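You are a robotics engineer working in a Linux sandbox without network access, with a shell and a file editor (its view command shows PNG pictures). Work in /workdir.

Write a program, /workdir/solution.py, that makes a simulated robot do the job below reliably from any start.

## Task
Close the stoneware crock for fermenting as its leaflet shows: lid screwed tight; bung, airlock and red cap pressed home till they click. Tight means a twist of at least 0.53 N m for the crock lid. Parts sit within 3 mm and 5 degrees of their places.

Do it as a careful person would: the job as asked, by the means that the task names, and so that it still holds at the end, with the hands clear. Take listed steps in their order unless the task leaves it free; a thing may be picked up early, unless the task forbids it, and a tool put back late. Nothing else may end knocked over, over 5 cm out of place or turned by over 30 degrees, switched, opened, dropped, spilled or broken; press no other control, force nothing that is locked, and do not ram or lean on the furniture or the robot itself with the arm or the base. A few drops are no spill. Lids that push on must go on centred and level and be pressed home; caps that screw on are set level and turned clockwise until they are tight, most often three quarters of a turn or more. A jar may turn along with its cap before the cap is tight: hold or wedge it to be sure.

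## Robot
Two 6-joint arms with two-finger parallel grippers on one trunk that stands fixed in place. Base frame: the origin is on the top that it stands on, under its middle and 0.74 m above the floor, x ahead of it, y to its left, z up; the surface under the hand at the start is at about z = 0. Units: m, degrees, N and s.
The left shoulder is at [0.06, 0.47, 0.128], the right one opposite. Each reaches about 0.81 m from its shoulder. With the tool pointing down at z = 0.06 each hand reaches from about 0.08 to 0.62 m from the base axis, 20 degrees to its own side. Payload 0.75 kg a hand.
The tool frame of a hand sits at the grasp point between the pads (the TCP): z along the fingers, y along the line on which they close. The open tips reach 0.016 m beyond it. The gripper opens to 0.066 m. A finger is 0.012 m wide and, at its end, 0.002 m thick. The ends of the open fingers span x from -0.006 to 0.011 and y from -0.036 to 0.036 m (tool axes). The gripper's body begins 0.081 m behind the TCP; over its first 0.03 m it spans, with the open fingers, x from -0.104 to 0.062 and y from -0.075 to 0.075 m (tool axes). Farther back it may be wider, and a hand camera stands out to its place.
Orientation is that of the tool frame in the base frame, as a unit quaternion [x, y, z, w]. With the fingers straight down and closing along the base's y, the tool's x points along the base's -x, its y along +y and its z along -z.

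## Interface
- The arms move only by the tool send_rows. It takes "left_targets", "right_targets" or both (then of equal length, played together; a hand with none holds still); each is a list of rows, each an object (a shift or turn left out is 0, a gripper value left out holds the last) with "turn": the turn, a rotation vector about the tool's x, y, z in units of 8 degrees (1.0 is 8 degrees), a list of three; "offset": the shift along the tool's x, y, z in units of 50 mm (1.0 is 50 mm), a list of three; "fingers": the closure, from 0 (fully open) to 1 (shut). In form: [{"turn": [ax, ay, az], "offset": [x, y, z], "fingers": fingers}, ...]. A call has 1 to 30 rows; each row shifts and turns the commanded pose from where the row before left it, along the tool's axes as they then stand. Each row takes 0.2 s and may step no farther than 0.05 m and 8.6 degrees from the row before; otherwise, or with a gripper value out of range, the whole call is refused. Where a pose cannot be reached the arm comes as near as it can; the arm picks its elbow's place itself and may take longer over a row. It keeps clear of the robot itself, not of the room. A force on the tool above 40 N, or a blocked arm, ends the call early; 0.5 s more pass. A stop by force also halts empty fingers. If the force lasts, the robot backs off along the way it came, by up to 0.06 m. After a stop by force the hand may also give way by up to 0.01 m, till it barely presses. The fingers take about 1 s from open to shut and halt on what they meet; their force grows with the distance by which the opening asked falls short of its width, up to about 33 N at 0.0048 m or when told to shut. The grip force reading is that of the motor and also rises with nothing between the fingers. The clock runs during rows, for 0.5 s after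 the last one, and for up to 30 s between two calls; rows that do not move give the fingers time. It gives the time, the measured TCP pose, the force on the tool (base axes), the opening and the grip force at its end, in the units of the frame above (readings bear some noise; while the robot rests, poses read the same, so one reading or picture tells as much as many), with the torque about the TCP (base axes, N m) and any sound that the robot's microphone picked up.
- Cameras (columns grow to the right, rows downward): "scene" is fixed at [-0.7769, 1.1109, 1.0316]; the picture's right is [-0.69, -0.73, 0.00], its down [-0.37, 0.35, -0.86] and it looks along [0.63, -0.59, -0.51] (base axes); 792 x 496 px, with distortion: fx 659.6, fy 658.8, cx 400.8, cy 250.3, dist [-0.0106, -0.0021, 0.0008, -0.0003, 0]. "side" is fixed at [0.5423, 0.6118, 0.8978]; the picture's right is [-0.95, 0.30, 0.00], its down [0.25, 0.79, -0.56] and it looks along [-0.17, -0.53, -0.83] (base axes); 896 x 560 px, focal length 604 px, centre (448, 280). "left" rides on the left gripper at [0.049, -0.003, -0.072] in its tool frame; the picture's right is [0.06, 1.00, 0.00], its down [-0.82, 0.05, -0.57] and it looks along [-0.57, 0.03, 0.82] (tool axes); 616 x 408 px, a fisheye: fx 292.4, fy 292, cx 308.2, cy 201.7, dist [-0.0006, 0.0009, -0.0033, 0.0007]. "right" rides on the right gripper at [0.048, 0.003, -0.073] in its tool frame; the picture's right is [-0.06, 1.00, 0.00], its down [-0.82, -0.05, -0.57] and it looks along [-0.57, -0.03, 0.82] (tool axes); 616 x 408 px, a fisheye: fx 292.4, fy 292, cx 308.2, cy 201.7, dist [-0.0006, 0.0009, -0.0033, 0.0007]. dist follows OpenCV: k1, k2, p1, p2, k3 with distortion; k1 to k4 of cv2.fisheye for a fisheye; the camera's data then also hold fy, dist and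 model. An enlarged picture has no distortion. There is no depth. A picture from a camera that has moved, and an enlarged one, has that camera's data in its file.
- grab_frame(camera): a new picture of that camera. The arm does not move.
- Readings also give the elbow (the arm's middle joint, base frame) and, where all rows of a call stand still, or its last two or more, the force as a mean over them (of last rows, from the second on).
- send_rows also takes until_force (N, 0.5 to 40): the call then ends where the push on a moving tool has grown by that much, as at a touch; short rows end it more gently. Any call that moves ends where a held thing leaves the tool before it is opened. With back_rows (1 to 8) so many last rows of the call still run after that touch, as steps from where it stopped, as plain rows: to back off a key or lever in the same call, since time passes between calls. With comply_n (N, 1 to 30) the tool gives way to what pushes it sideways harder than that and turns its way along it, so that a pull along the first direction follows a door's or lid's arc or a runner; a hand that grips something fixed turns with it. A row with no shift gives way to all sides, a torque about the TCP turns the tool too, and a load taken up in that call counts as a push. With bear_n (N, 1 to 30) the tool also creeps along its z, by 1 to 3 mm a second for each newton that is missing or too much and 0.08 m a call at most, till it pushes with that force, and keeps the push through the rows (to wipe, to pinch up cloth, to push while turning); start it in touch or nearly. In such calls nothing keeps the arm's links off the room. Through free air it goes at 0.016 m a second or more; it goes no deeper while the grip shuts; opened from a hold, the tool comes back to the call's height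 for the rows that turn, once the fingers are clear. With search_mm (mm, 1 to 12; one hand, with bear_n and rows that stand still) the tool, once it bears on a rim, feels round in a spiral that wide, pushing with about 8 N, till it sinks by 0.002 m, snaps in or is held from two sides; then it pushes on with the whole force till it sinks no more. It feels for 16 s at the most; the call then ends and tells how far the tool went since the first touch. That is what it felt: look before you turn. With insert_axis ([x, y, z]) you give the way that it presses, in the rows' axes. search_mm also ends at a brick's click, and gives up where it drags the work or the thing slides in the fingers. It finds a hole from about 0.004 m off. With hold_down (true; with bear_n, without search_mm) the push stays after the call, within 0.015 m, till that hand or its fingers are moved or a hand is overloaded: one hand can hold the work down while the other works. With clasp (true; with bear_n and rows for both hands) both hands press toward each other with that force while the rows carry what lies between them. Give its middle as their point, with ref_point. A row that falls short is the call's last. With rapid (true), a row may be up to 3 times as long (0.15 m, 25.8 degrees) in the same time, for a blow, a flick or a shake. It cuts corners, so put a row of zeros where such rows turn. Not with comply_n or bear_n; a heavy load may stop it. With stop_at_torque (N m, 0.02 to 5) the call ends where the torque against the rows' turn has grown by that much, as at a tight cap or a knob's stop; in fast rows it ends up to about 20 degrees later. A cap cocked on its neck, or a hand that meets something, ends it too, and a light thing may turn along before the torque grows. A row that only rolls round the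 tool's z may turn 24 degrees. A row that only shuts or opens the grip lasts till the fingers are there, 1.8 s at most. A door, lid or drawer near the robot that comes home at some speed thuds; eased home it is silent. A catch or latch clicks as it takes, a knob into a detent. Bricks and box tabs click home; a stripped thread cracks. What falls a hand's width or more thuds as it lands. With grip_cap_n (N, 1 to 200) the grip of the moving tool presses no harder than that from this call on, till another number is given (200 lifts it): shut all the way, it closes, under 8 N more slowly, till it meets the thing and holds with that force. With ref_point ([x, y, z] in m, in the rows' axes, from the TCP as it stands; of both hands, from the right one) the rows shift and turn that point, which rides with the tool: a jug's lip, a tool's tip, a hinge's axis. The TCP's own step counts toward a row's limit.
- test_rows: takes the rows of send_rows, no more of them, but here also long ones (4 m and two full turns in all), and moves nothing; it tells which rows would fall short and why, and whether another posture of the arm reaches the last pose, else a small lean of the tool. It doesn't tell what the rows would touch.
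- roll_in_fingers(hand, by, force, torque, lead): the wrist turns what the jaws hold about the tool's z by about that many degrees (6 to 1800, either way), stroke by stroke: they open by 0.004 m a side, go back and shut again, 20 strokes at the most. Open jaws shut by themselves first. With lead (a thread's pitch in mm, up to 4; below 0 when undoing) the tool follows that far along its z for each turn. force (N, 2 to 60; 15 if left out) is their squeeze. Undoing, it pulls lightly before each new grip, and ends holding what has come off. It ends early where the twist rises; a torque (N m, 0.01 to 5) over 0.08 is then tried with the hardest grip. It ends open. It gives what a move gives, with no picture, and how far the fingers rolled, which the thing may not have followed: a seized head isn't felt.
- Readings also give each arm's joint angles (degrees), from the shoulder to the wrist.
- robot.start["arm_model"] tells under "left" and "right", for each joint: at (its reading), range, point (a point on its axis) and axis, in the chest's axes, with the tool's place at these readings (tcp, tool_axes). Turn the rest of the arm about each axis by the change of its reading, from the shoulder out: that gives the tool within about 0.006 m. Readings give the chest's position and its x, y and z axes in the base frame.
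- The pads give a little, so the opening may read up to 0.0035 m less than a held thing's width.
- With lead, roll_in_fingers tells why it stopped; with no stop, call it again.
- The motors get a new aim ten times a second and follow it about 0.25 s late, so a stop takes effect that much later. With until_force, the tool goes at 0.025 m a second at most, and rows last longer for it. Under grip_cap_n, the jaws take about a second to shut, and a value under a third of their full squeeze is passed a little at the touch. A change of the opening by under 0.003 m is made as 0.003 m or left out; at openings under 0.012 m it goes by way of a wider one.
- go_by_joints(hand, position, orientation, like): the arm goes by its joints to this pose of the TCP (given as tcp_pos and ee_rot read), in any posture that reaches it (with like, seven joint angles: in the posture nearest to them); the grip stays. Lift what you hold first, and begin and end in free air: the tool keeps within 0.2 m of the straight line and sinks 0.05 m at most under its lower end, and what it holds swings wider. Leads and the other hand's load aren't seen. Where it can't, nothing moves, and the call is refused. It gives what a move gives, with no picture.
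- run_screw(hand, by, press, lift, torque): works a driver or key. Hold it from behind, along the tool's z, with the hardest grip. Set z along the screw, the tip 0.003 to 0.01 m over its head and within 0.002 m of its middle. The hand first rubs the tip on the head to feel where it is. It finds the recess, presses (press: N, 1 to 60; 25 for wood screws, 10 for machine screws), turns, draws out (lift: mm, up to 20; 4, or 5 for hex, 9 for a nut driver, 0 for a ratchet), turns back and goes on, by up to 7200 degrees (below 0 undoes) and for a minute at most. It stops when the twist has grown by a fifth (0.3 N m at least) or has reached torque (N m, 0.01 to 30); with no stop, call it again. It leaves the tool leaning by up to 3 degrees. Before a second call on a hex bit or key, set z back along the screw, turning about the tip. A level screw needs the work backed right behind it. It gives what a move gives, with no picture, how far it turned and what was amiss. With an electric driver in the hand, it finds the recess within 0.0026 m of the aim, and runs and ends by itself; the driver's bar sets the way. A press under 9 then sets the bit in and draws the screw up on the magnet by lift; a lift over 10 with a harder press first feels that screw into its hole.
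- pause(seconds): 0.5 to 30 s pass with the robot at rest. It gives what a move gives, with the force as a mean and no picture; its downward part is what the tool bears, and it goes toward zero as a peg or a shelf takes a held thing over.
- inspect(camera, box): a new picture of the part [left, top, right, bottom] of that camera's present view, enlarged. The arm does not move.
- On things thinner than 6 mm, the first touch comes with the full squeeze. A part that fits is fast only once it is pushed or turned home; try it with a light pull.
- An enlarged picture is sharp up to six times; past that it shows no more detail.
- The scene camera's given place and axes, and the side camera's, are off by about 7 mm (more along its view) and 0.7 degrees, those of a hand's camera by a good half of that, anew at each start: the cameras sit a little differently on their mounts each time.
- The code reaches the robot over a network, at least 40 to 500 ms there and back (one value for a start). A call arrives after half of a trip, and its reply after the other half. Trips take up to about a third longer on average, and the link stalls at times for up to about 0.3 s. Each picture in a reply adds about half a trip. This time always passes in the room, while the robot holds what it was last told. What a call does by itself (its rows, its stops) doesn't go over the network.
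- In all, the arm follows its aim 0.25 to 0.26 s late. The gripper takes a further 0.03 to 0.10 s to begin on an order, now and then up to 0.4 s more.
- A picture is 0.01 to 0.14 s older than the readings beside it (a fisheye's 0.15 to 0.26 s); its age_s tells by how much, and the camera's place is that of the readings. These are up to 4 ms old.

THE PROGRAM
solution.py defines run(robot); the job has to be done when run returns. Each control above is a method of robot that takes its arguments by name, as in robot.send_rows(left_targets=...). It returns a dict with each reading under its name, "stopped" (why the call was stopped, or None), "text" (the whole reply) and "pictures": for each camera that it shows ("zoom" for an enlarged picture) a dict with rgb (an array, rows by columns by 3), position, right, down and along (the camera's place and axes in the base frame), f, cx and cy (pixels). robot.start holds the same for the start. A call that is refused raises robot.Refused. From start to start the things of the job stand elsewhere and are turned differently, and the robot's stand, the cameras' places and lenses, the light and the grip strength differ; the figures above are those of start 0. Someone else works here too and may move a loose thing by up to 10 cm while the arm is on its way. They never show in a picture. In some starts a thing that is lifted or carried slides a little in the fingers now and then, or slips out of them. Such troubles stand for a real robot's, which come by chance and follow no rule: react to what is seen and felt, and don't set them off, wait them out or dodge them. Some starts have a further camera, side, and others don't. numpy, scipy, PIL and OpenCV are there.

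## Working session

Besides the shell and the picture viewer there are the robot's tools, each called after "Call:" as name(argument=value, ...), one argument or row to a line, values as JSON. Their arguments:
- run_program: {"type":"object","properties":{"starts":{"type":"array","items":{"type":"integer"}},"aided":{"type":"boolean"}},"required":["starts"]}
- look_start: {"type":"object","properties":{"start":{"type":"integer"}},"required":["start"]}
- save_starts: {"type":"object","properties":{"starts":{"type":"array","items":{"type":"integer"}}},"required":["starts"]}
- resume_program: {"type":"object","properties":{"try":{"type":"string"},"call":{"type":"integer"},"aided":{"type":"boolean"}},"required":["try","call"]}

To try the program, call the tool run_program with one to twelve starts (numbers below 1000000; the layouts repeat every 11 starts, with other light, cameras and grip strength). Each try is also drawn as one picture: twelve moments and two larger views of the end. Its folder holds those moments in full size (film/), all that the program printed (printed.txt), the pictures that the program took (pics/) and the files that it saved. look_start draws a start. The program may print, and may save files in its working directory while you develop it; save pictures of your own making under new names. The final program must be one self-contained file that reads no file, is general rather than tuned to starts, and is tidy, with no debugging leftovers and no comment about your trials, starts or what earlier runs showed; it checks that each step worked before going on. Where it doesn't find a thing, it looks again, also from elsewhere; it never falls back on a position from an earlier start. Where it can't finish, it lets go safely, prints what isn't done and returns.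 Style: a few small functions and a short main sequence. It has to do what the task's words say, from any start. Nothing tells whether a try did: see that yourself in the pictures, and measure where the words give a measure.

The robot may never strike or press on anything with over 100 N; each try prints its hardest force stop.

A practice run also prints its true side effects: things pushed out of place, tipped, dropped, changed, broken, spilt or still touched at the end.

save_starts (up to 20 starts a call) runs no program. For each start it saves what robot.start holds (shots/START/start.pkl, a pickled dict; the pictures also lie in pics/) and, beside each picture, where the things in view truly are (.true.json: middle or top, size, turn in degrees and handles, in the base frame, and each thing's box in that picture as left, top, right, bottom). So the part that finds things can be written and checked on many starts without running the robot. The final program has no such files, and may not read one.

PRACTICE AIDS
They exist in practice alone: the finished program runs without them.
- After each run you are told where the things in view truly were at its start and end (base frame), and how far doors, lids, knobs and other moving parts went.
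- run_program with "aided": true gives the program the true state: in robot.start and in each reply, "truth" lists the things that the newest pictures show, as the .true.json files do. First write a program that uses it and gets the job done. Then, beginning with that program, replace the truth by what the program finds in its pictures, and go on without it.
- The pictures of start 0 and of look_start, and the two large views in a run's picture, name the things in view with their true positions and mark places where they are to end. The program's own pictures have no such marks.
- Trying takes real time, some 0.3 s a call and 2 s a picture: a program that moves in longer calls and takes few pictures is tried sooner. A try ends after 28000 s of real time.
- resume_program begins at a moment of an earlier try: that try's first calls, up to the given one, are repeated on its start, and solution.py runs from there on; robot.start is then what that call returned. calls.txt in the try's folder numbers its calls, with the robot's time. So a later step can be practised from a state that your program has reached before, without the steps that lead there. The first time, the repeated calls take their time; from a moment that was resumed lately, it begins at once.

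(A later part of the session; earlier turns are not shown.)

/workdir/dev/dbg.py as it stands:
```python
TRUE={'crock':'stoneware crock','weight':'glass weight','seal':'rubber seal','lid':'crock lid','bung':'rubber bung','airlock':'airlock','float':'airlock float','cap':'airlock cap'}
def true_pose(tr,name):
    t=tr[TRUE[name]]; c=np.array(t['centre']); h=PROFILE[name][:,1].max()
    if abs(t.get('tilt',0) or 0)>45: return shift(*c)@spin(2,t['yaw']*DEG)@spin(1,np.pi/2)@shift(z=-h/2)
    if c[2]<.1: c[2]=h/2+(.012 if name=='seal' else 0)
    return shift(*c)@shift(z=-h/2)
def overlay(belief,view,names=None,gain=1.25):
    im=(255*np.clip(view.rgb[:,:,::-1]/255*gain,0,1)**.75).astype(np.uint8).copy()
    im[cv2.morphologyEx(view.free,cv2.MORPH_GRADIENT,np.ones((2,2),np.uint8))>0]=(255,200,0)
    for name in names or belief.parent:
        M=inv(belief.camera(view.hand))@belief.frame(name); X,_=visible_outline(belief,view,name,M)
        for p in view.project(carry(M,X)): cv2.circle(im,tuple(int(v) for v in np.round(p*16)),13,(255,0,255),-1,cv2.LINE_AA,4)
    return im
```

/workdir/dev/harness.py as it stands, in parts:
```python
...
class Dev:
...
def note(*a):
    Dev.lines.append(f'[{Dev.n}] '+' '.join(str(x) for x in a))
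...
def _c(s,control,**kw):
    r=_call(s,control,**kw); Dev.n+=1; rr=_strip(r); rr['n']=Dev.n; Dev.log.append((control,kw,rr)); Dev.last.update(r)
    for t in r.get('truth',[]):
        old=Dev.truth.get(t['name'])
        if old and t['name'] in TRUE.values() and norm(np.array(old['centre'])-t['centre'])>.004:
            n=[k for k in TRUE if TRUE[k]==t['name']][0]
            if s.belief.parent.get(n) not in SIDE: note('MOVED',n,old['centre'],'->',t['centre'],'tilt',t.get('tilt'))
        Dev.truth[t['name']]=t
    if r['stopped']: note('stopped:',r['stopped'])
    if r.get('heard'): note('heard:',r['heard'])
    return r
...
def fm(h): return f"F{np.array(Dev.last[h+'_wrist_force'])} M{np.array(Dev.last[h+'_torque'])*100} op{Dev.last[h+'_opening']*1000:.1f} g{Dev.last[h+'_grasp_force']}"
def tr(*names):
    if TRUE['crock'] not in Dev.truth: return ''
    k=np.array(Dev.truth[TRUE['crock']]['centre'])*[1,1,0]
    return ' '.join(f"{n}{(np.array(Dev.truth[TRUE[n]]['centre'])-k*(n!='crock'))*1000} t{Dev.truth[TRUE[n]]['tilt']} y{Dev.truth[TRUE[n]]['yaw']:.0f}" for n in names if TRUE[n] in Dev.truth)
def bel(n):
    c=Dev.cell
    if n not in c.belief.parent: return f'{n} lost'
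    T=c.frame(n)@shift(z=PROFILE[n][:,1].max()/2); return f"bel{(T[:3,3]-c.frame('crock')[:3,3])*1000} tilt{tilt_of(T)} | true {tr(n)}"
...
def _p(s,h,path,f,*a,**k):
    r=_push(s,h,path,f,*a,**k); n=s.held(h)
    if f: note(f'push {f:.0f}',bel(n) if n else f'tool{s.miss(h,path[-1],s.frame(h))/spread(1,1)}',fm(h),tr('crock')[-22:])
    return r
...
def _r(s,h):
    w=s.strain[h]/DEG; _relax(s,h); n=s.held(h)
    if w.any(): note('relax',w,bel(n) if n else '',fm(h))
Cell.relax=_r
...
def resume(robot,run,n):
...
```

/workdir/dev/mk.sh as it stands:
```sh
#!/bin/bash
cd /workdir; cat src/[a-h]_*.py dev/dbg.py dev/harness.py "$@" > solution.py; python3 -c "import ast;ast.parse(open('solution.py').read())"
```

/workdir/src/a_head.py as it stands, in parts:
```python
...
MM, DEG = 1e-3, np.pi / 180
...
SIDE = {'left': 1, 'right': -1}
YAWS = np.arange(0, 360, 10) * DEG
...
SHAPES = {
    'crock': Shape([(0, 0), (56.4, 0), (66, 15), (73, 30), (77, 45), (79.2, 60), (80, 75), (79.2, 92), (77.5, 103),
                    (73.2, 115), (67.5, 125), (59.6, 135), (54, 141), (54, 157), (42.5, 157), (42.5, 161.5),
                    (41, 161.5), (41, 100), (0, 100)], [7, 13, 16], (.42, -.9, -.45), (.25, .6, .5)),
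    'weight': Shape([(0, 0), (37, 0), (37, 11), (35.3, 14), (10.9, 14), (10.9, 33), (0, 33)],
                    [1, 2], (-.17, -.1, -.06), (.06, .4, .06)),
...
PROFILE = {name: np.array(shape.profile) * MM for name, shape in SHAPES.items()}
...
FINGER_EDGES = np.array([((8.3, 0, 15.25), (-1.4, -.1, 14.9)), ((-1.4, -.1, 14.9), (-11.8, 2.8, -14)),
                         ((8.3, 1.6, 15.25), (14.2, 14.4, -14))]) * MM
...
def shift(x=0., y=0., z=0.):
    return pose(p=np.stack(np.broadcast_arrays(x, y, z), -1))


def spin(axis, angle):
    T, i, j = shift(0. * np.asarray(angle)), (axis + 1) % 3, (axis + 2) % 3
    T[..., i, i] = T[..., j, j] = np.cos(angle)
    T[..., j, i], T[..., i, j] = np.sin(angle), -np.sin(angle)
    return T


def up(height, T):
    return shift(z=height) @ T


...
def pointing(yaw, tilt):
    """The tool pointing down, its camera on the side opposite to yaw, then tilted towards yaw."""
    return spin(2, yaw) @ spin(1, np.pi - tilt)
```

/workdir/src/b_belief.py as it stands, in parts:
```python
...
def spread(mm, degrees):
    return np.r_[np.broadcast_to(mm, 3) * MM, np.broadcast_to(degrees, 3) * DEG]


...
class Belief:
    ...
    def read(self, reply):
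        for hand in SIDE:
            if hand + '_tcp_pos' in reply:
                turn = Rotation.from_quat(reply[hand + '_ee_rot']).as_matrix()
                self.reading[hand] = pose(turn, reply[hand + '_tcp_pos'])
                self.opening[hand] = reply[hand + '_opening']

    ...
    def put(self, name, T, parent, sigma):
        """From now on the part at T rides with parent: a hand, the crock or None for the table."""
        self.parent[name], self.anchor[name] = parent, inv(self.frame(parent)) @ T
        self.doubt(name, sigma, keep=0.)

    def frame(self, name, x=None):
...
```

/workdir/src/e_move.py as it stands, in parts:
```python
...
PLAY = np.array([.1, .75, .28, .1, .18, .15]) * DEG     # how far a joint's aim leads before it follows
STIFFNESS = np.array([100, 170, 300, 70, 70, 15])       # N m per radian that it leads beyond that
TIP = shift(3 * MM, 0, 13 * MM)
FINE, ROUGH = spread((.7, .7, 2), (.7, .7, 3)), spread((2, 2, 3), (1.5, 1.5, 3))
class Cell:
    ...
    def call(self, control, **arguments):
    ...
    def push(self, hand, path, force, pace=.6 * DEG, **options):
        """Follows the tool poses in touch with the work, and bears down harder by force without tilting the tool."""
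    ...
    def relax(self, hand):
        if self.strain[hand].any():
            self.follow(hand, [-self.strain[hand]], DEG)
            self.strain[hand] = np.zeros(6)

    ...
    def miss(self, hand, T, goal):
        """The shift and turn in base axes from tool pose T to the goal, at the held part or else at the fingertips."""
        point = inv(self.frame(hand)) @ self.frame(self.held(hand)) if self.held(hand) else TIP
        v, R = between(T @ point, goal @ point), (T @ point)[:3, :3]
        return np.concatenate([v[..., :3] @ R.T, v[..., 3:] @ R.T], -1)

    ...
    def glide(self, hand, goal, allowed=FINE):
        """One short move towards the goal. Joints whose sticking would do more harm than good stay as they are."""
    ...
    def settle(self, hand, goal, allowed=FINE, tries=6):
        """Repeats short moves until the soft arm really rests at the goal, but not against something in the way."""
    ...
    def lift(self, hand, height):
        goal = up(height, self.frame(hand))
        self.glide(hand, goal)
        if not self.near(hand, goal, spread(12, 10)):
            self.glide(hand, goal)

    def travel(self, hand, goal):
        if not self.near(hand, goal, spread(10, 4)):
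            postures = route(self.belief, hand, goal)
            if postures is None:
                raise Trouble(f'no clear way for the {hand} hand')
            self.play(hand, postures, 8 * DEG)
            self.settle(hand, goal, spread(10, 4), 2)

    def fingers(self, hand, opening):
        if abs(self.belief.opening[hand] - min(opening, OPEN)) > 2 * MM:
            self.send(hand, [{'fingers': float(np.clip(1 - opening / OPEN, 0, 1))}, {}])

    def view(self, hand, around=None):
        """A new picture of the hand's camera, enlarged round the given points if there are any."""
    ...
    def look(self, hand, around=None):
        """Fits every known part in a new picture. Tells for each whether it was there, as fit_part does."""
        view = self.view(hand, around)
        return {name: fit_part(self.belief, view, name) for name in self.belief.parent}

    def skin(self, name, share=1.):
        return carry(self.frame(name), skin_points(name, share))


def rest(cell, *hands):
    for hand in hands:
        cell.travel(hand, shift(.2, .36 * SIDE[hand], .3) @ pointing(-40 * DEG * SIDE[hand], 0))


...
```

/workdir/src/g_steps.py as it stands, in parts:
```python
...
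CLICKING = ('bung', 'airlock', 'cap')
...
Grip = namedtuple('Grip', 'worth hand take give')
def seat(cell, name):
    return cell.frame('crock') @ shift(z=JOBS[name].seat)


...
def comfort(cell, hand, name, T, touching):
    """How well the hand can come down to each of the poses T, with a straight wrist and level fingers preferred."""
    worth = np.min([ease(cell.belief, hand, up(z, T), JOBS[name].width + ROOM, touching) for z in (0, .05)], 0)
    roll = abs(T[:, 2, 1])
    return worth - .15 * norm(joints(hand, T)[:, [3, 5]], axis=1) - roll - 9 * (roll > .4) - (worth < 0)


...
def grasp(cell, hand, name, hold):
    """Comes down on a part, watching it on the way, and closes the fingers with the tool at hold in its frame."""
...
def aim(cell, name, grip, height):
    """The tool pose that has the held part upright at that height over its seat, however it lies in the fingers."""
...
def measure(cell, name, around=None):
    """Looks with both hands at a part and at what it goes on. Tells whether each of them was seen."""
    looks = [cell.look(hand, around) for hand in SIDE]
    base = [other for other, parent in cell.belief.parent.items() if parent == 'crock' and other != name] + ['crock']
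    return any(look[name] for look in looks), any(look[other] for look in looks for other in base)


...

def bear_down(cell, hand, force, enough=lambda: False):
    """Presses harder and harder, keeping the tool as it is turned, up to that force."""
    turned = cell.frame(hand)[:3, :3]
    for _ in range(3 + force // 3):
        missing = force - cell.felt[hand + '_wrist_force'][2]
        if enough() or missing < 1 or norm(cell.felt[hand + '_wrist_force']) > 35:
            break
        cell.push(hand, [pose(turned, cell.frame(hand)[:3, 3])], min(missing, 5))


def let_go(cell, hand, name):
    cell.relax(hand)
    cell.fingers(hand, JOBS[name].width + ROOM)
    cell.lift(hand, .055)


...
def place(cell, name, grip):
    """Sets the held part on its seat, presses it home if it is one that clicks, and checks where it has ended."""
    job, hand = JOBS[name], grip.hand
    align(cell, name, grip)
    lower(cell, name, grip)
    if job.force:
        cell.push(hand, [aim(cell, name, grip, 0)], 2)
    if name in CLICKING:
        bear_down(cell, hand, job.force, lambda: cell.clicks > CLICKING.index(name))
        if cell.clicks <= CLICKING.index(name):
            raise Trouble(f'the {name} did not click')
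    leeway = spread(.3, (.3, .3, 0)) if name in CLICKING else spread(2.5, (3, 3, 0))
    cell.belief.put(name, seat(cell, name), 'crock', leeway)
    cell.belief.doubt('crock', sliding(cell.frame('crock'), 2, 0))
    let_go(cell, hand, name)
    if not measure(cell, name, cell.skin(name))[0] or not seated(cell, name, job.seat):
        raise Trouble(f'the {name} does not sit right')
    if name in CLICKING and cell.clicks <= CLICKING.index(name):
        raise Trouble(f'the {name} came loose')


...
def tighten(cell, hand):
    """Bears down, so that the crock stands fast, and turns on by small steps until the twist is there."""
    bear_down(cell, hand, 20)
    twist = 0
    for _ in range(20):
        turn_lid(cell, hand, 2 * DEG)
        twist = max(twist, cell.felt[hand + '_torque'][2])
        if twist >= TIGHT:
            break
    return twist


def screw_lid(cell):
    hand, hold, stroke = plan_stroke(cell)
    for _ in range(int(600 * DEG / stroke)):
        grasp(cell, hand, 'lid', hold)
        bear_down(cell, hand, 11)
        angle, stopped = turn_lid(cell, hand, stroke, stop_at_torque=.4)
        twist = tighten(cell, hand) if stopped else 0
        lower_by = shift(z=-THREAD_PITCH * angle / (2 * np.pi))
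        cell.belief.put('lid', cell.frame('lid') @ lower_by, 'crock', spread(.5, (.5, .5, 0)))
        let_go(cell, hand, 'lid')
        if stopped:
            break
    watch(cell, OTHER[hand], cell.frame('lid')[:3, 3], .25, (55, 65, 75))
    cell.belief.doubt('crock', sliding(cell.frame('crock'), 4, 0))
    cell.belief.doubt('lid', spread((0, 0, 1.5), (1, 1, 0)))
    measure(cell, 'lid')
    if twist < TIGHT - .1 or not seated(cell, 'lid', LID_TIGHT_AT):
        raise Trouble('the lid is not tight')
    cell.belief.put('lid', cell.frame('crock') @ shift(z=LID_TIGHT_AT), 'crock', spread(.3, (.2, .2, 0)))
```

```bash
cd /workdir; sed -i 's/STIFFNESS = np.array(\[100, 170, 300/STIFFNESS = np.array([100, 160, 300/' src/e_move.py; python3 - <<'E'
p='src/g_steps.py'; s=open(p).read()
a=s.index("def bear_down("); b=s.index("def let_go(")
s=s[:a]+'''def bear_down(cell, hand, goal, force, enough=lambda: False):
    """Presses harder and harder up to that force, keeping the tool straight over the goal."""
    for _ in range(3 + force // 3):
        missing = force - cell.felt[hand + '_wrist_force'][2]
        if enough() or missing < 1 or norm(cell.felt[hand + '_wrist_force']) > 35:
            break
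        cell.push(hand, [up(-cell.miss(hand, cell.frame(hand), goal)[2], goal)], min(missing, 4))


def press_cap(cell):
    """Presses on the middle of the cap with the shut fingertips, until all that is under it has clicked home."""
    cap, options = cell.frame('cap'), []
    for hand, tilt in product(SIDE, np.arange(-45, 46, 5) * DEG):
        corner = shift(*FINGER_EDGES[0, int(tilt < 0)] * [1, 0, 1])
        H = spin(2, YAWS) @ shift(z=PROFILE['cap'][:, 1].max()) @ pointing(0, tilt) @ inv(corner)
        worth = comfort(cell, hand, 'cap', cap @ H, tuple(SHAPES)) - .5 * abs(abs(tilt) - 15 * DEG)
        options.append((worth.max(), hand, H[worth.argmax()]))
    _, hand, hold = max(options, key=lambda option: option[0])
    cell.fingers(hand, 0)
    cell.travel(hand, up(.03, cell.frame('cap') @ hold))
    for height in (12 * MM, 4 * MM):
        cell.look(hand, cell.skin('cap'))
        cell.settle(hand, up(height, cell.frame('cap') @ hold), ROUGH, 3)
    cell.push(hand, [cell.frame('cap') @ hold], 2)
    bear_down(cell, hand, cell.frame(hand), 33, lambda: cell.clicks >= len(CLICKING))
    cell.relax(hand)
    cell.lift(hand, .04)


'''+s[b:]
s=s.replace("bear_down(cell, hand, job.force, lambda","bear_down(cell, hand, aim(cell, name, grip, 0), job.force, lambda")
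s=s.replace("bear_down(cell, hand, 20)","bear_down(cell, hand, cell.frame(hand), 20)").replace("bear_down(cell, hand, 11)","bear_down(cell, hand, cell.frame(hand), 13)")
open(p,'w').write(s)
p='dev/harness.py'; s=open(p).read()
s=s.replace("fm(h),tr('crock')[-22:])","fm(h),stack())")
s=s.replace("def bel(n):","""def stack():
    if TRUE['crock'] not in Dev.truth: return ''
    T=Dev.truth; k=np.array(T[TRUE['crock']]['centre'])*[1,1,0]
    return ' '.join(f"{n[0]}{np.round((np.array(T[TRUE[n]]['centre'])-k*(n!='crock'))*1000).astype(int).tolist()}t{T[TRUE[n]]['tilt']}".replace(' ','') for n in ('crock','bung','airlock','cap') if TRUE[n] in T and T[TRUE[n]]['centre'][2]>.08)
def bel(n):""")
s=s.replace("""note(f'push {f:.0f}',bel(n) if n else f'tool{s.miss(h,path[-1],s.frame(h))/spread(1,1)}',""","""note(f'push {f:.0f}',f'off{s.miss(h,path[-1],s.frame(h))/spread(1,1)}',""")
s=s.replace("note('relax',w,bel(n) if n else '',fm(h))","note('relax',w,fm(h),stack())")
open(p,'w').write(s)
E
cat > dev/e12.py <<'E'
def main(robot):
    cell=resume(robot,'020_start9',430); h='right'
    grip=Grip(0,h,None,inv(cell.frame('cap'))@cell.frame(h))
    cell.settle(h,aim(cell,'cap',grip,3*MM),FINE,2); note('low',stack(),fm(h))
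    cell.belief.put('cap',up(MM,seat(cell,'cap')),'crock',spread(1,(2,2,0)))
    let_go(cell,h,'cap'); note(stack(),cell.clicks)
    measure(cell,'cap',cell.skin('cap')); note(bel('cap'))
    rest(cell,*SIDE)
    press_cap(cell); note(stack(),cell.clicks)
    # lever sideways with the shut fingertips
    h='right'; 
    cell.view(h)
    T=cell.frame(h); cap=cell.frame('cap')
    for d in ((0,1),):
        d=np.r_[d,0]
        tip=(T@TIP)[:3,3]; goal=shift(*(cap[:3,3]+[0,0,.006]-d*.032-tip))@T
        cell.settle(h,up(.04,goal),ROUGH); cell.settle(h,goal,ROUGH); note('beside',stack(),fm(h))
        for i in range(22):
            cell.glide(h,shift(*d*.001)@cell.frame(h)); note('side',((cell.frame(h)@TIP)[:3,3]-cap[:3,3])*1000,stack(),fm(h),cell.clicks)
            if cell.clicks<3: break
        cell.settle(h,goal,ROUGH); note('back',stack(),cell.clicks); cell.lift(h,.05)
    press_cap(cell); note(stack(),cell.clicks)
E
dev/mk.sh dev/e12.py
```

```text
(no output)
```

Call:
resume_program(
  try="020_start9",
  call=430,
  aided=true,
)

```text
start 9: the program ran to its end; ended at 803 s after 58 calls; force stops 0; side effects: none; picture: runs/021_start9/film.png
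truly, at the start (base frame, m): stoneware crock middle [0.232, 0.015, 0.081], turned -129.0 degrees; glass weight middle [0.436, -0.052, 0.017], turned -178.0 degrees; rubber seal middle [0.311, 0.266, 0.015], turned -108.0 degrees; airlock float middle [0.097, 0.231, 0.015], turned 149.0 degrees; crock lid middle [0.419, -0.212, 0.022], turned 167.0 degrees; rubber bung middle [0.312, -0.322, 0.013], turned -120.0 degrees; airlock middle [0.238, -0.319, 0.017], turned 7.0 degrees; airlock cap middle [0.402, -0.362, 0.006], turned -1.0 degrees; airlock holder middle [0.25, -0.18, 0.013], turned -90.0 degrees; seal rest middle [0.311, 0.266, 0.006], turned -108.0 degrees; fermenting crock leaflet middle [0.581, 0.296, 0.133], turned -90.0 degrees; light switch rocker middle [0.683, 0.15, 0.453], turned to 7.0 degrees (shut -7.0, open 7.0)
truly, at the end (base frame, m): stoneware crock middle [0.214, 0.017, 0.081], turned -150.0 degrees; glass weight middle [0.214, 0.016, 0.139], turned -179.0 degrees; rubber seal middle [0.215, 0.017, 0.161], turned -153.0 degrees; airlock float middle [0.211, 0.016, 0.228], turned 71.0 degrees; crock lid middle [0.214, 0.017, 0.17], turned 153.0 degrees; rubber bung middle [0.214, 0.017, 0.191], turned -86.0 degrees; airlock middle [0.214, 0.017, 0.222], turned -122.0 degrees; airlock cap middle [0.214, 0.017, 0.256], turned -127.0 degrees; airlock holder middle [0.25, -0.18, 0.013], turned -90.0 degrees; seal rest middle [0.308, 0.267, 0.006], turned -109.0 degrees
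truly, parts that move: light switch rocker turns from -7 (shut) to 7 (open) degrees: 7 at the start, 7 to 7 on the way, 7 at the end
```

```bash
cd /workdir; cut -c1-200 runs/021*/notes.txt | sed 's/  */ /g'
```

```text
[431] MOVED float [0.214, 0.018, 0.228] -> [0.219, 0.018, 0.23] tilt 7
[431] MOVED airlock [0.213, 0.018, 0.222] -> [0.217, 0.017, 0.224] tilt 7
[431] heard: pop
[432] MOVED weight [0.213, 0.016, 0.139] -> [0.212, 0.012, 0.141] tilt 2
[432] MOVED seal [0.214, 0.018, 0.161] -> [0.214, 0.013, 0.163] tilt 2
[432] MOVED float [0.219, 0.018, 0.23] -> [0.212, 0.002, 0.231] tilt 11
[432] MOVED lid [0.213, 0.018, 0.17] -> [0.212, 0.012, 0.172] tilt 2
[432] MOVED bung [0.213, 0.017, 0.193] -> [0.212, 0.01, 0.195] tilt 12
[432] MOVED airlock [0.217, 0.017, 0.224] -> [0.211, 0.004, 0.225] tilt 12
[432] low c[213,15,83]t2 b[-1,-5,195]t12 a[-2,-11,225]t12 c[-3,-19,260]t5 F[ 2.1 10.9 22.2] M[ 22. -14. -4.] op40.5 g28.9
[433] MOVED weight [0.212, 0.012, 0.141] -> [0.213, 0.016, 0.139] tilt 0
[433] MOVED seal [0.214, 0.013, 0.163] -> [0.215, 0.018, 0.161] tilt 0
[433] MOVED float [0.212, 0.002, 0.231] -> [0.212, 0.015, 0.231] tilt 3
[433] MOVED lid [0.212, 0.012, 0.172] -> [0.214, 0.017, 0.17] tilt 0
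[433] MOVED bung [0.212, 0.01, 0.195] -> [0.213, 0.017, 0.194] tilt 6
[433] MOVED airlock [0.211, 0.004, 0.225] -> [0.211, 0.014, 0.225] tilt 7
[433] MOVED cap [0.21, -0.004, 0.26] -> [0.209, 0.011, 0.261] tilt 2
[435] MOVED seal [0.215, 0.018, 0.161] -> [0.214, 0.014, 0.162] tilt 1
[435] MOVED float [0.212, 0.015, 0.231] -> [0.211, 0.006, 0.232] tilt 3
[435] MOVED bung [0.213, 0.017, 0.194] -> [0.212, 0.013, 0.195] tilt 11
[435] MOVED airlock [0.212, 0.014, 0.225] -> [0.21, 0.007, 0.225] tilt 11
[435] MOVED cap [0.209, 0.011, 0.261] -> [0.207, 0.001, 0.26] tilt 11
[435] let_go cap[ -6. -15. 260.] t11 y-14 crock[213. 16. 82.] t1 y-150 F[ 3.3 15.4 2. ] M[-4. -6. -2.] op62.5 g2.7
[435] c[213,16,82]t1 b[-1,-3,195]t11 a[-3,-9,225]t11 c[-6,-15,260]t11 1
[437] look left zoom lid:0.54 bung!:0.21 airlock!:0.11 float!:0.10 cap!:0.09
[438] look right zoom lid!:0.48 bung!:0.33 airlock!:0.21 float!:0.23 cap!:0.24
[438] bel[ 0.1 -0.6 257. ] tilt[ 0. -0.1] | true cap[ -8. -14. 260.] t12 y-19
[439] MOVED cap [0.205, 0.002, 0.26] -> [0.201, 0.005, 0.259] tilt 15
[440] MOVED float [0.207, 0.01, 0.231] -> [0.211, 0.017, 0.229] tilt 0
[440] MOVED airlock [0.207, 0.011, 0.225] -> [0.214, 0.017, 0.223] tilt 0
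[440] MOVED cap [0.201, 0.005, 0.259] -> [0.214, 0.017, 0.259] tilt 0
[446] look left zoom lid:0.87 bung!:0.46 airlock:0.89 float!:0.29 cap:0.76
[450] look left zoom lid:0.80 bung!:0.40 airlock:0.91 float!:0.20 cap:0.69
[452] push 2 off[-0.1 -0.1 0.5 -0.2 -0.2 0. ] F[ 3.2 -9.5 8.1] M[29. 6. 2.] op0.0 g23.4 c[214,17,81]t0 b[0,0,192]t0 a[0,0,223]t0 c[0,0,259]t0
[453] push 4 off[-0.4 0.2 -0.3 -0.2 0. -0. ] F[ 1.8 -5.4 9.4] M[-1. -3. 1.] op0.0 g22.4 c[214,17,81]t0 b[0,0,192]t0 a[0,0,223]t0 c[-1,0,258]t0
[454] push 4 off[-0.9 2.3 -0.5 0.4 0.3 -0.1] F[-0.1 1.5 6.4] M[-19. -3. 4.] op0.0 g22.5 c[214,17,81]t0 b[0,0,192]t1 a[0,1,223]t1 c[-1,2,258]t4
[455] heard: snap
[455] push 4 off[-0.6 2. -0.9 0.5 0.2 -0. ] F[ 0.5 0.3 14.3] M[26. 6. 4.] op0.0 g23.4 c[214,17,81]t0 b[0,0,192]t2 a[0,1,223]t2 c[-1,2,257]t2
[456] push 4 off[ 0.4 0.9 0.3 0.2 0. -0. ] F[ 0.4 -0.6 18.8] M[22. 11. -4.] op0.0 g22.8 c[214,17,81]t0 b[0,0,192]t1 a[0,0,223]t1 c[0,1,257]t1
[457] push 4 off[ 0.6 0.9 -0.2 0.3 -0. 0.1] F[-1. 4. 19.] M[-3. 6. -1.] op0.0 g22.5 c[214,17,81]t0 b[0,0,192]t1 a[0,0,223]t1 c[0,1,257]t1
[458] push 4 off[ 0.1 0.2 -1.2 0.3 -0. 0.1] F[ 0.5 0.1 28.4] M[26. 5. -3.] op0.0 g22.8 c[214,17,81]t0 b[0,0,191]t0 a[0,0,222]t0 c[0,0,256]t0
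[459] push 4 off[ 0.1 -0. -0.1 0.3 -0. 0.1] F[-0.8 3.8 33.1] M[18. 14. -1.] op0.0 g22.7 c[214,17,81]t0 b[0,0,191]t0 a[0,0,222]t0 c[0,0,256]t0
[460] relax [-0.1 5.5 1.7 -0.2 0.9 0. ] F[ 2. -3.7 1.7] M[ 8. -3. 0.] op0.0 g22.5 c[214,17,81]t0 b[0,0,191]t0 a[0,0,222]t0 c[0,0,256]t0
[461] c[214,17,81]t0 b[0,0,191]t0 a[0,0,222]t0 c[0,0,256]t0 2
[466] beside c[214,17,81]t0 b[0,0,191]t0 a[0,0,222]t0 c[0,0,256]t0 F[ 0.6 -1.2 2.2] M[-19. 2. -2.] op61.5 g0.0
[467] side [ 27.2 -96.2 70. ] c[214,17,81]t0 b[0,0,191]t0 a[0,0,222]t0 c[0,0,256]t0 F[2.4 3.8 5.5] M[-23. 10. 0.] op61.5 g0.1 2
[468] back c[214,17,81]t0 b[0,0,191]t0 a[0,0,222]t0 c[0,0,256]t0 2
[473] look left zoom lid:0.87 cap:0.90
[476] look left zoom lid:0.90 cap:0.97
[478] push 2 off[ 1.2 -1.2 1. -0.6 0.4 0.2] F[ 5.3 -5. 14.4] M[ 8. 16. -18.] op0.0 g23.4 c[214,17,81]t0 b[0,0,191]t1 a[0,-1,222]t1 c[0,-1,256]t1
[479] push 4 off[ 0. 0.1 -0.1 -0.2 -0.1 -0. ] F[ 1.8 0.3 14.5] M[-18. -5. 14.] op0.0 g22.6 c[214,17,81]t0 b[0,0,191]t0 a[0,-1,222]t1 c[0,-1,256]t1
[480] push 4 off[-0.3 0.7 -0.1 0.1 -0.2 0.1] F[-0.5 2.3 14.4] M[-35. 6. 9.] op0.0 g21.9 c[214,17,81]t0 b[0,0,191]t0 a[0,0,222]t0 c[0,0,256]t0
[481] push 4 off[-0.3 0.7 -0. 0.2 -0.1 0.1] F[ 1.9 0.5 23.4] M[ 1. 13. -7.] op0.0 g22.9 c[214,17,81]t0 b[0,0,191]t0 a[0,0,222]t0 c[0,0,256]t0
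[482] push 4 off[-0.3 0.7 0.1 -0.1 -0.2 -0.2] F[-0.3 1.9 25.1] M[-19. -2. 12.] op0.0 g22.6 c[214,17,81]t0 b[0,0,191]t0 a[0,0,222]t0 c[0,0,256]t0
[483] push 4 off[-0.3 0.7 0. -0. -0. -0.1] F[-3.3 6.7 26. ] M[-36. -9. 19.] op0.0 g23.0 c[214,17,81]t0 b[0,0,191]t0 a[0,0,222]t0 c[0,0,256]t0
[484] push 4 off[-0.3 0.7 -0.1 0.2 0.3 0.3] F[-3.5 8.5 30.3] M[-44. 8. 12.] op0.0 g22.8 c[214,17,81]t0 b[0,0,191]t0 a[0,0,222]t0 c[0,0,256]t0
[485] push 3 off[-0.4 0.8 0.1 0.2 0.1 -0.1] F[-5.2 10.5 31.7] M[-53. 0. 28.] op0.0 g22.2 c[214,17,81]t0 b[0,0,191]t0 a[0,0,222]t0 c[-1,0,256]t0
[486] push 1 off[-0.4 0.7 -0.1 0.2 0.1 -0.2] F[-4.2 8.9 36.6] M[-25. 6. 5.] op0.0 g22.9 c[214,17,81]t0 b[0,0,191]t0 a[0,0,222]t0 c[0,0,256]t0
[487] relax [-0.3 5.7 1.2 3.3 1.2 -0.1] F[0.8 2. 4.8] M[-1. 1. -2.] op0.0 g23.1 c[214,17,81]t0 b[0,0,191]t0 a[0,-1,222]t0 c[0,-1,256]t0
[488] c[214,17,81]t0 b[0,0,191]t0 a[0,0,222]t0 c[0,0,256]t0 2
real 1143 s, cpu 4 s
```

```bash
cd /workdir; cat > dev/e12.py <<'E'
def main(robot):
    cell=resume(robot,'020_start9',430); h='right'
    grip=Grip(0,h,None,inv(seat(cell,'cap'))@cell.frame(h))
    cell.settle(h,aim(cell,'cap',grip,3*MM),FINE,2); note('low',stack(),fm(h))
    cell.belief.put('cap',up(MM,seat(cell,'cap')),'crock',spread(1,(2,2,0)))
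    hold=inv(cell.frame('cap'))@cell.frame(h)
    let_go(cell,h,'cap'); note(stack(),cell.clicks)
    measure(cell,'cap',cell.skin('cap')); note(bel('cap'))
    rest(cell,*SIDE)
    press_cap(cell); note(stack(),cell.clicks)
    rest(cell,*SIDE)
    grasp(cell,h,'cap',down(hold)); note(stack(),cell.clicks)
    home=cell.frame(h)
    for rep,d in enumerate([(0,0,-2),(0,0,-2),(1,0,0),(0,1,0),(-1,0,0)]):
        n=cell.clicks
        for i in range(12):
            if d[2]: cell.push(h,[up(-cell.miss(h,cell.frame(h),home)[2],home)],d[2])
            else: cell.push(h,[shift(*np.array(d)*.0007)@cell.frame(h)],0); note('side',cell.miss(h,home,cell.frame(h))[:3]*1000,stack(),fm(h))
            if cell.clicks<n: break
        cell.relax(h); cell.settle(h,home); note('back',stack(),fm(h),cell.clicks)
        bear_down(cell,h,home,30,lambda: cell.clicks>=n); cell.relax(h); note('pressed',stack(),cell.clicks)
    let_go(cell,h,'cap')
def down(H): return up(-.001,H)
E
dev/mk.sh dev/e12.py; sed -i "s/if old and t\['name'\] in TRUE.values() and norm/if old and t['name'] in TRUE.values() and old['centre'][2]<.12 and norm/" dev/harness.py; dev/mk.sh dev/e12.py
```

```text
(no output)
```

Call:
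resume_program(
  try="020_start9",
  call=430,
  aided=true,
)

```text
start 9: the program ran to its end; ended at 845 s after 104 calls; force stops 0; side effects: none; picture: runs/022_start9/film.png
truly, at the start (base frame, m): stoneware crock middle [0.232, 0.015, 0.081], turned -129.0 degrees; glass weight middle [0.436, -0.052, 0.017], turned -178.0 degrees; rubber seal middle [0.311, 0.266, 0.015], turned -108.0 degrees; airlock float middle [0.097, 0.231, 0.015], turned 149.0 degrees; crock lid middle [0.419, -0.212, 0.022], turned 167.0 degrees; rubber bung middle [0.312, -0.322, 0.013], turned -120.0 degrees; airlock middle [0.238, -0.319, 0.017], turned 7.0 degrees; airlock cap middle [0.402, -0.362, 0.006], turned -1.0 degrees; airlock holder middle [0.25, -0.18, 0.013], turned -90.0 degrees; seal rest middle [0.311, 0.266, 0.006], turned -108.0 degrees; fermenting crock leaflet middle [0.581, 0.296, 0.133], turned -90.0 degrees; light switch rocker middle [0.683, 0.15, 0.453], turned to 7.0 degrees (shut -7.0, open 7.0)
truly, at the end (base frame, m): stoneware crock middle [0.213, 0.018, 0.081], turned -149.0 degrees; airlock float middle [0.214, 0.019, 0.229], turned 109.0 degrees; crock lid middle [0.213, 0.018, 0.17], turned 155.0 degrees; rubber bung middle [0.213, 0.018, 0.192], turned -49.0 degrees; airlock middle [0.213, 0.018, 0.223], turned -79.0 degrees; airlock cap middle [0.213, 0.018, 0.257], turned 99.0 degrees; seal rest middle [0.308, 0.267, 0.006], turned -109.0 degrees; airlock holder middle [0.25, -0.18, 0.013], turned -90.0 degrees; fermenting crock leaflet middle [0.581, 0.296, 0.133], turned -90.0 degrees
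truly, parts that move: light switch rocker turns from -7 (shut) to 7 (open) degrees: 7 at the start, 7 to 7 on the way, 7 at the end
```

```bash
cd /workdir; cut -c1-200 runs/022*/notes.txt | grep -v look | sed 's/  */ /g; s/op[0-9.]* g[0-9.]*//; s/c\[21[0-9],1[0-9],81\]t0//'
```

```text
[430] low  b[0,0,191]t0 a[0,0,222]t0 c[-1,0,261]t0 F[0.5 3.7 4.2] M[-25. 9. -3.] 
[432] let_go cap[ 0. -1. 257.] t0 y98 crock[213. 18. 81.] t0 y-149 F[ -4. -11.8 -8.6] M[ 22. -10. 0.] 
[432]  b[0,0,191]t0 a[0,0,222]t0 c[0,-1,257]t0 2
[435] bel[ 0.4 -0.9 256.3] tilt[ 0.5 -0.4] | true cap[ 0. -1. 257.] t0 y98
[448] push 2 off[-0.2 -0.1 0.2 -0.1 -0.5 0.3] F[ 3.1 -11.1 6.5] M[27. 0. 1.]   b[0,0,191]t0 a[0,0,222]t0 c[0,0,257]t0
[449] push 4 off[-0.1 0.2 -0.1 -0.3 0.3 -0.4] F[-0.1 -2.6 3.8] M[-26. -14. -1.]   b[0,0,191]t0 a[0,0,222]t0 c[0,0,257]t0
[450] push 4 off[ 0. 0.9 -0.3 -0.1 0.3 0. ] F[ 0.3 -1.2 4.5] M[-33. -4. -3.]   b[0,0,191]t0 a[0,0,222]t0 c[0,1,257]t1
[451] push 4 off[-0.1 1.1 -0.2 0.2 -0. -0.1] F[ 0.1 -0.7 7.5] M[-37. -5. -2.]   b[0,0,191]t0 a[0,0,222]t0 c[0,1,257]t2
[452] heard: snap, pop
[452] push 4 off[-0.1 1.7 -0.6 0.7 0. 0.3] F[-2. 2.8 9.1] M[-27. -7. -1.]   b[0,0,191]t1 a[0,0,222]t1 c[0,1,256]t1
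[453] heard: snap
[453] push 4 off[ 0.2 0.8 -0.3 0.5 -0.3 0.3] F[ 0.1 2.9 24.1] M[-5. -4. -3.]   b[0,0,191]t0 a[0,0,222]t0 c[0,0,256]t0
[454] relax [ 0.1 4.2 1. -0.6 1. 0.4] F[ 0.5 -6.6 2.1] M[23. 6. 5.]   b[0,0,191]t0 a[0,0,222]t0 c[0,0,256]t0
[455]  b[0,0,191]t0 a[0,0,222]t0 c[0,0,256]t0 3
[466] grasp cap miss[-0.3 0.6 0.6 0.2 0. 0.4] F[ 2.6 3. -0.5] M[24. 0. 1.] 
[466]  b[0,0,191]t0 a[0,0,222]t0 c[0,0,256]t0 3
[467] heard: pop
[467] push -2 off[-0.5 -0.3 2.6 0.2 0. 0. ] F[ 0.3 -1.8 -5.5] M[24. -7. 2.]   b[0,0,193]t0 a[0,0,224]t0 c[-1,0,259]t0
[468] relax [-0. -0.2 0. -0.1 -0.3 0. ] F[ 1.1 1.9 -3.7] M[ 23. -11. 5.]   b[0,0,194]t0 a[0,0,225]t0 c[-1,0,259]t0
[470] back  b[0,0,192]t0 a[0,0,223]t0 c[-1,0,257]t1 F[ 4.1 11. 7.1] M[-36. 7. -2.]  2
[471] push 4 off[-0.4 -0.5 -0. 0.3 -0.1 0. ] F[2.2 4.4 4.5] M[12. -8. 0.]   b[0,0,192]t0 a[0,0,223]t1 c[-1,0,257]t1
[472] push 4 off[-0.5 -1.4 -0. 0.2 -0. 0. ] F[-0.2 0.2 7.1] M[25. 4. 1.]   b[0,-1,192]t1 a[-1,-1,223]t1 c[-1,-1,257]t1
[473] push 4 off[-0.4 -1.4 -0.1 -0.4 0.2 0.1] F[-1.4 -6.8 5.6] M[39. -6. 3.]   b[0,-1,192]t1 a[-1,-1,223]t1 c[-1,-1,257]t1
[474] push 4 off[-0.3 -1.2 -0.1 -0.4 0.2 0.1] F[-0.2 -1.6 17.7] M[-21. 6. 0.]   b[0,-1,192]t1 a[-1,-1,223]t1 c[-1,-1,257]t1
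[475] push 4 off[ 0.4 0.5 -0.6 0. -0. 0. ] F[-2.4 -8.7 16. ] M[46. -5. 4.]   b[0,-1,192]t1 a[0,0,223]t1 c[0,0,257]t1
[476] push 4 off[ 0.8 0.2 -0.7 -0.1 -0.1 -0. ] F[ 0.5 1.2 32. ] M[ 0. 11. 1.]   b[0,-1,191]t1 a[0,0,222]t1 c[0,0,256]t1
[477] relax [ 0.1 4.9 0.8 -0. 1.6 0.2] F[ 3.6 10.2 7.5] M[-33. 10. -2.]   b[0,0,191]t0 a[0,0,222]t0 c[0,0,256]t0
[477] pressed  b[0,0,191]t0 a[0,0,222]t0 c[0,0,256]t0 2
[478] push -2 off[-0.3 -0.4 0.2 0.2 -0. 0. ] F[ 1.7 5.8 -0.5] M[-5. -1. 0.]   b[0,-1,191]t0 a[0,-1,223]t0 c[0,0,257]t0
[479] push -2 off[ 0.1 -0.9 3.5 0.4 -0.3 -0. ] F[2.3 4.8 0.3] M[-21. 16. 2.]   b[0,-1,195]t0 a[0,-1,226]t0 c[0,-1,260]t0
[480] push -2 off[ 0.2 -0. 8.2 1. -0.3 0. ] F[-1. -4.4 -6.5] M[ 26. -13. -1.]   b[0,1,203]t1 a[0,0,234]t1 c[0,0,268]t1
[481] push -2 off[-0.2 -1.2 10. 1.3 -0.4 -0.2] F[-1.9 -6.5 -6.2] M[ 19. -11. 3.]   b[0,0,213]t1 a[0,-1,244]t1 c[-1,-1,278]t1
[482] push -2 off[-1.6 -2.3 9.9 1.3 -0.4 0.4] F[ -3.7 -10. -7.2] M[ 25. -10. -1.]   b[-2,-1,223]t1 a[-2,-2,254]t1 c[-2,-2,288]t1
[483] push -2 off[-0.6 -0.4 5. 0.8 -0. 0.1] F[ -4.1 -10.9 -7.3] M[23. -9. 1.]   b[-1,0,228]t0 a[-1,0,259]t0 c[-1,0,293]t0
[484] push -2 off[ 1. -0.4 3.7 0.2 -0.1 -0.2] F[-0.5 -3. -0.6] M[-10. 12. -2.]   b[1,-1,231]t0 a[1,0,262]t0 c[1,0,297]t0
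[485] push -2 off[ 0.9 -0.7 4.7 0.5 -0.2 -0.3] F[ -2.6 -12. -7.9] M[21. -3. 6.]   b[1,0,236]t0 a[1,0,267]t0 c[1,0,301]t0
[486] push -2 off[-0.7 -0.1 3.6 0.8 -0.2 0.1] F[-1.6 -4.8 -2.5] M[-16. 5. -1.]   b[-1,1,240]t0 a[-1,0,271]t0 c[-1,0,305]t0
[487] push -2 off[-0. -0. 5.5 1. -0.4 0.1] F[ -3.2 -11.2 -9.4] M[21. -3. -1.]   b[0,1,245]t0 a[0,1,277]t0 c[0,0,311]t0
[488] push -2 off[-0.7 -0.8 3.9 0.6 -0.2 0.1] F[ -2.9 -11.9 -9. ] M[ 20. -12. -1.]   b[-1,0,249]t0 a[-1,0,280]t0 c[-1,0,315]t0
[489] push -2 off[-0.6 -0.3 4.7 0.6 -0.1 -0. ] F[ -3.4 -11.8 -9.5] M[ 19. -10. -6.]   b[-1,0,254]t0 a[-1,0,285]t0 c[-1,0,319]t0
[490] relax [ 0.1 1.6 -0.8 -0.3 0.4 -0.1] F[-0.1 0.4 -1. ] M[14. -4. 1.]   b[-1,-1,254]t0 a[-1,-1,285]t0 c[-1,-1,319]t0
[491] back  b[0,3,205]t2 a[0,2,236]t2 c[0,1,270]t1 F[ 2.8 10. 12.3] M[-5. 14. 1.]  2
[491] pressed  b[0,3,205]t2 a[0,2,236]t2 c[0,1,270]t1 2
[492] side [-0. 1. 13.6]  b[0,3,205]t2 a[0,2,236]t2 c[0,1,270]t2 F[ 2.9 8.4 12.9] M[-5. 12. 7.] 
[493] side [-0. 0.9 13.7]  b[0,3,205]t2 a[0,2,236]t2 c[0,1,270]t2 F[0.5 5. 9.4] M[2. 5. 1.] 
[494] side [-0. 0.9 13.7]  b[0,3,205]t2 a[0,2,236]t2 c[0,1,270]t2 F[-1.8 -2.4 0.9] M[ 35. -12. 1.] 
[495] side [-0.1 0.8 13.7]  b[0,3,205]t2 a[0,2,236]t2 c[0,1,270]t2 F[-2.2 -2.5 0.7] M[32. -5. -1.] 
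[496] side [ 0. 0.7 13.7]  b[0,3,205]t2 a[0,2,236]t2 c[0,1,270]t2 F[-1.1 0.9 4.5] M[23. -7. -1.] 
[497] side [ 0.2 0.7 13.7]  b[0,3,205]t2 a[0,2,236]t2 c[0,1,270]t2 F[-2.6 -3.2 -0.1] M[30. -3. 2.] 
[498] side [ 1.7 -0.3 13.1]  b[2,1,204]t1 a[2,1,235]t1 c[2,0,269]t1 F[-0.8 -3.4 -0.4] M[18. -5. -4.] 
[499] side [ 1.6 -0.3 12.9]  b[2,1,204]t1 a[2,1,235]t1 c[2,0,269]t1 F[-2. -2.8 1. ] M[12. -4. -4.] 
[500] side [ 1.6 -0.3 12.8]  b[2,1,204]t1 a[2,0,235]t1 c[2,0,269]t1 F[-2. -2. 0.3] M[ 6. -2. -2.] 
[501] side [ 1.8 -0.4 12.6]  b[2,1,204]t1 a[2,0,235]t1 c[2,0,269]t1 F[-3.4 -4.8 -1.5] M[20. -4. -2.] 
[502] side [ 2. -0.6 12.6]  b[2,1,204]t1 a[2,0,235]t1 c[2,-1,269]t1 F[-4.1 -7.9 -3.7] M[18. 0. 3.] 
[503] side [ 2.1 -0.6 12.7]  b[2,1,204]t1 a[2,0,235]t1 c[2,-1,269]t1 F[-3.8 -7.4 -4.6] M[17. 0. -4.] 
[504] relax [-0.7 0.4 -0.7 0.2 -0.3 -0.6] F[-0.4 0.2 2.1] M[21. -7. 5.]   b[1,-1,203]t1 a[1,-1,234]t1 c[1,-2,268]t1
[505] back  b[0,-1,192]t1 a[0,0,223]t1 c[0,0,257]t1 F[ 0.1 -3.5 11.8] M[-25. -5. -1.]  2
[505] pressed  b[0,-1,192]t1 a[0,0,223]t1 c[0,0,257]t1 2
[506] side [1.1 0.2 0.8]  b[0,0,192]t1 a[0,0,223]t1 c[0,0,257]t1 F[-1.8 -5.5 9.6] M[-31. 0. 2.] 
[507] side [1.1 0.5 0.8]  b[0,0,192]t1 a[0,0,223]t1 c[0,0,257]t1 F[-2.7 -8.8 8.4] M[-19. -2. -1.] 
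[508] side [0.7 0.8 1.3]  b[0,0,192]t1 a[0,0,223]t1 c[0,1,257]t1 F[-2.2 -9.7 7.5] M[-19. -1. 1.] 
[509] side [0.9 1.1 1. ]  b[0,0,192]t1 a[0,1,223]t1 c[0,1,257]t1 F[ -2.1 -11.1 7.1] M[-2. -4. -2.] 
[510] side [1. 2.2 0.8]  b[0,0,192]t2 a[0,1,223]t2 c[1,2,257]t2 F[ -2.1 -10.7 6.9] M[-3. -7. -1.] 
[511] side [1.3 2.9 0.8]  b[0,0,192]t3 a[0,1,223]t3 c[1,3,257]t2 F[ -2.2 -10.2 7.1] M[-3. -3. -2.] 
[512] side [1.7 4.1 0.5]  b[0,0,192]t4 a[0,2,223]t4 c[1,4,257]t4 F[ -2.2 -10.8 5.8] M[15. -8. 2.] 
[513] side [1.8 4.5 0.5]  b[0,0,192]t4 a[1,2,223]t4 c[1,4,257]t4 F[ -1.6 -10.8 6.4] M[1. 1. 5.] 
[514] side [2. 5.5 0.7]  b[0,0,192]t5 a[1,2,223]t5 c[2,5,257]t5 F[ -1.6 -11.4 5.5] M[ 10. -10. 4.] 
[515] side [2.4 6.2 1. ]  b[0,0,192]t5 a[1,3,223]t5 c[2,6,257]t5 F[ -1.8 -11.9 6.4] M[10. -8. 3.] 
[516] side [2.5 6.7 0.9]  b[0,0,192]t6 a[1,3,223]t6 c[2,6,257]t6 F[ -2. -12. 6.2] M[ 7. -10. 4.] 
[517] side [2.7 7.1 1. ]  b[0,0,193]t6 a[1,3,223]t6 c[2,7,257]t6 F[ -1.5 -11.9 6.7] M[ 9. -8. 3.] 
[518] relax [ 0.2 0.2 -0.3 -0. 0.2 0.3] F[-2.1 -8.1 8.1] M[ 3. -12. -3.]   b[0,0,193]t6 a[1,3,223]t6 c[2,7,257]t6
[519] back  b[0,0,192]t3 a[0,1,223]t3 c[0,2,257]t3 F[ 3.8 9.6 13.4] M[ -9. -10. 1.]  2
[519] pressed  b[0,0,192]t3 a[0,1,223]t3 c[0,2,257]t3 2
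[520] side [0.6 2.1 0.6]  b[0,0,192]t2 a[0,1,223]t2 c[0,2,257]t2 F[ 4.2 9.6 13.2] M[-12. -14. 1.] 
[521] side [0.5 2.1 0.6]  b[0,0,192]t2 a[0,1,223]t2 c[0,2,257]t2 F[ 3.3 9.6 13.1] M[ -9. -11. 0.] 
[522] side [0.4 2. 0.6]  b[0,0,192]t2 a[0,1,223]t2 c[0,2,257]t2 F[ 5.1 8.9 13.8] M[-4. -6. 4.] 
[523] side [0. 1. 0.7]  b[0,0,192]t1 a[0,0,223]t1 c[0,1,257]t1 F[ 3.4 10. 13.7] M[-15. -4. 3.] 
[524] side [0. 0.8 0.7]  b[0,0,192]t1 a[0,0,223]t1 c[0,1,257]t1 F[ 4.4 5.8 11.4] M[-10. -4. 3.] 
[525] side [-0.2 0.5 0.6]  b[-1,0,192]t1 a[0,0,223]t1 c[0,1,257]t1 F[ 5.5 8.3 13.7] M[-5. -2. 3.] 
[526] side [-0.4 0.5 0.7]  b[-1,0,192]t1 a[-1,0,223]t1 c[-1,1,257]t1 F[2.9 4.5 7.9] M[ 15. -11. 5.] 
[527] side [-0.3 0.5 0.7]  b[-1,0,192]t1 a[-1,0,223]t1 c[-1,1,257]t1 F[3.8 3.5 7.6] M[ 16. -15. 4.] 
[528] side [-0.4 0.5 0.6]  b[-1,0,192]t1 a[-1,0,223]t1 c[-1,1,257]t1 F[5.5 5.6 8.6] M[ 10. -13. 4.] 
[529] side [-0.5 0.4 0.6]  b[-1,0,192]t1 a[-1,0,223]t1 c[-1,0,257]t1 F[5.3 3.7 8.9] M[ 10. -14. 3.] 
[530] side [-0.7 0.4 0.6]  b[-1,0,192]t1 a[-1,0,223]t1 c[-1,0,257]t1 F[4.3 2.6 6.2] M[ 15. -19. 5.] 
[531] side [-0.9 0.5 0.6]  b[-1,0,192]t1 a[-1,0,223]t1 c[-1,0,257]t1 F[ 6.5 7.6 11. ] M[ 1. -15. 3.] 
[532] relax [ 0.7 -0. 0. 0.2 -0.1 0.1] F[ 4.3 9.2 12.6] M[-10. 2. -2.]   b[-1,0,192]t1 a[-1,0,223]t1 c[-1,0,257]t1
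[532] back  b[-1,0,192]t1 a[-1,0,223]t1 c[-1,0,257]t1 F[ 4.3 9.2 12.6] M[-10. 2. -2.]  2
[532] pressed  b[-1,0,192]t1 a[-1,0,223]t1 c[-1,0,257]t1 2
[534] let_go cap[ 0. 0. 257.] t0 y99 crock[213. 18. 81.] t0 y-149 F[ -3.4 -11.3 -8.4] M[25. -4. -4.] 
real 248 s, cpu 4 s
```

```bash
cd /workdir; cat > dev/e13.py <<'E'
def main(robot):
    cell=resume(robot,'020_start9',343); h='right'
    home=cell.frame(h); note('start',stack(),cell.clicks)
    def pull(n,steps=14):
        for i in range(steps):
            cell.push(h,[up(-cell.miss(h,cell.frame(h),home)[2],home)],-1)
            if cell.clicks<n or cell.frame(h)[2,3]>home[2,3]+.003: break
        cell.relax(h)
    def again(force=34):
        cell.settle(h,up(.004,home),FINE,3); cell.push(h,[home],2)
        n=cell.clicks; bear_down(cell,h,home,force,lambda: cell.clicks>n)
        cell.call('pause',seconds=3); note('held',stack(),fm(h),cell.clicks); cell.relax(h); note('pressed',stack(),cell.clicks)
    pull(cell.clicks); again()
    pull(cell.clicks); cell.settle(h,up(.012,home),FINE,3); note('out',stack()); again()
    pull(cell.clicks); cell.settle(h,up(.03,home),FINE,3); note('out',stack()); cell.settle(h,up(.015,home),FINE,3); again()
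    pull(cell.clicks)
E
dev/mk.sh dev/e13.py
```

```text
(no output)
```

Call:
resume_program(
  try="020_start9",
  call=343,
  aided=true,
)

```text
start 9: the program ran to its end; ended at 646 s after 70 calls; force stops 0; side effects: fc airlock is still touched; picture: runs/023_start9/film.png
truly, at the start (base frame, m): stoneware crock middle [0.232, 0.015, 0.081], turned -129.0 degrees; glass weight middle [0.436, -0.052, 0.017], turned -178.0 degrees; rubber seal middle [0.311, 0.266, 0.015], turned -108.0 degrees; airlock float middle [0.097, 0.231, 0.015], turned 149.0 degrees; crock lid middle [0.419, -0.212, 0.022], turned 167.0 degrees; rubber bung middle [0.312, -0.322, 0.013], turned -120.0 degrees; airlock middle [0.238, -0.319, 0.017], turned 7.0 degrees; airlock cap middle [0.402, -0.362, 0.006], turned -1.0 degrees; airlock holder middle [0.25, -0.18, 0.013], turned -90.0 degrees; seal rest middle [0.311, 0.266, 0.006], turned -108.0 degrees; fermenting crock leaflet middle [0.581, 0.296, 0.133], turned -90.0 degrees; light switch rocker middle [0.683, 0.15, 0.453], turned to 7.0 degrees (shut -7.0, open 7.0)
truly, at the end (base frame, m): stoneware crock middle [0.213, 0.017, 0.081], turned -149.0 degrees; glass weight middle [0.213, 0.016, 0.139], turned -177.0 degrees; rubber seal middle [0.214, 0.018, 0.161], turned -152.0 degrees; airlock float middle [0.097, 0.231, 0.015], turned 149.0 degrees; crock lid middle [0.213, 0.017, 0.17], turned 155.0 degrees; rubber bung middle [0.213, 0.018, 0.195], turned -49.0 degrees; airlock middle [0.212, 0.017, 0.226], turned -80.0 degrees; airlock cap middle [0.402, -0.362, 0.006], turned -1.0 degrees; airlock holder middle [0.25, -0.18, 0.013], turned -90.0 degrees; seal rest middle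 [0.308, 0.267, 0.006], turned -109.0 degrees
truly, parts that move: light switch rocker turns from -7 (shut) to 7 (open) degrees: 7 at the start, 7 to 7 on the way, 7 at the end
```

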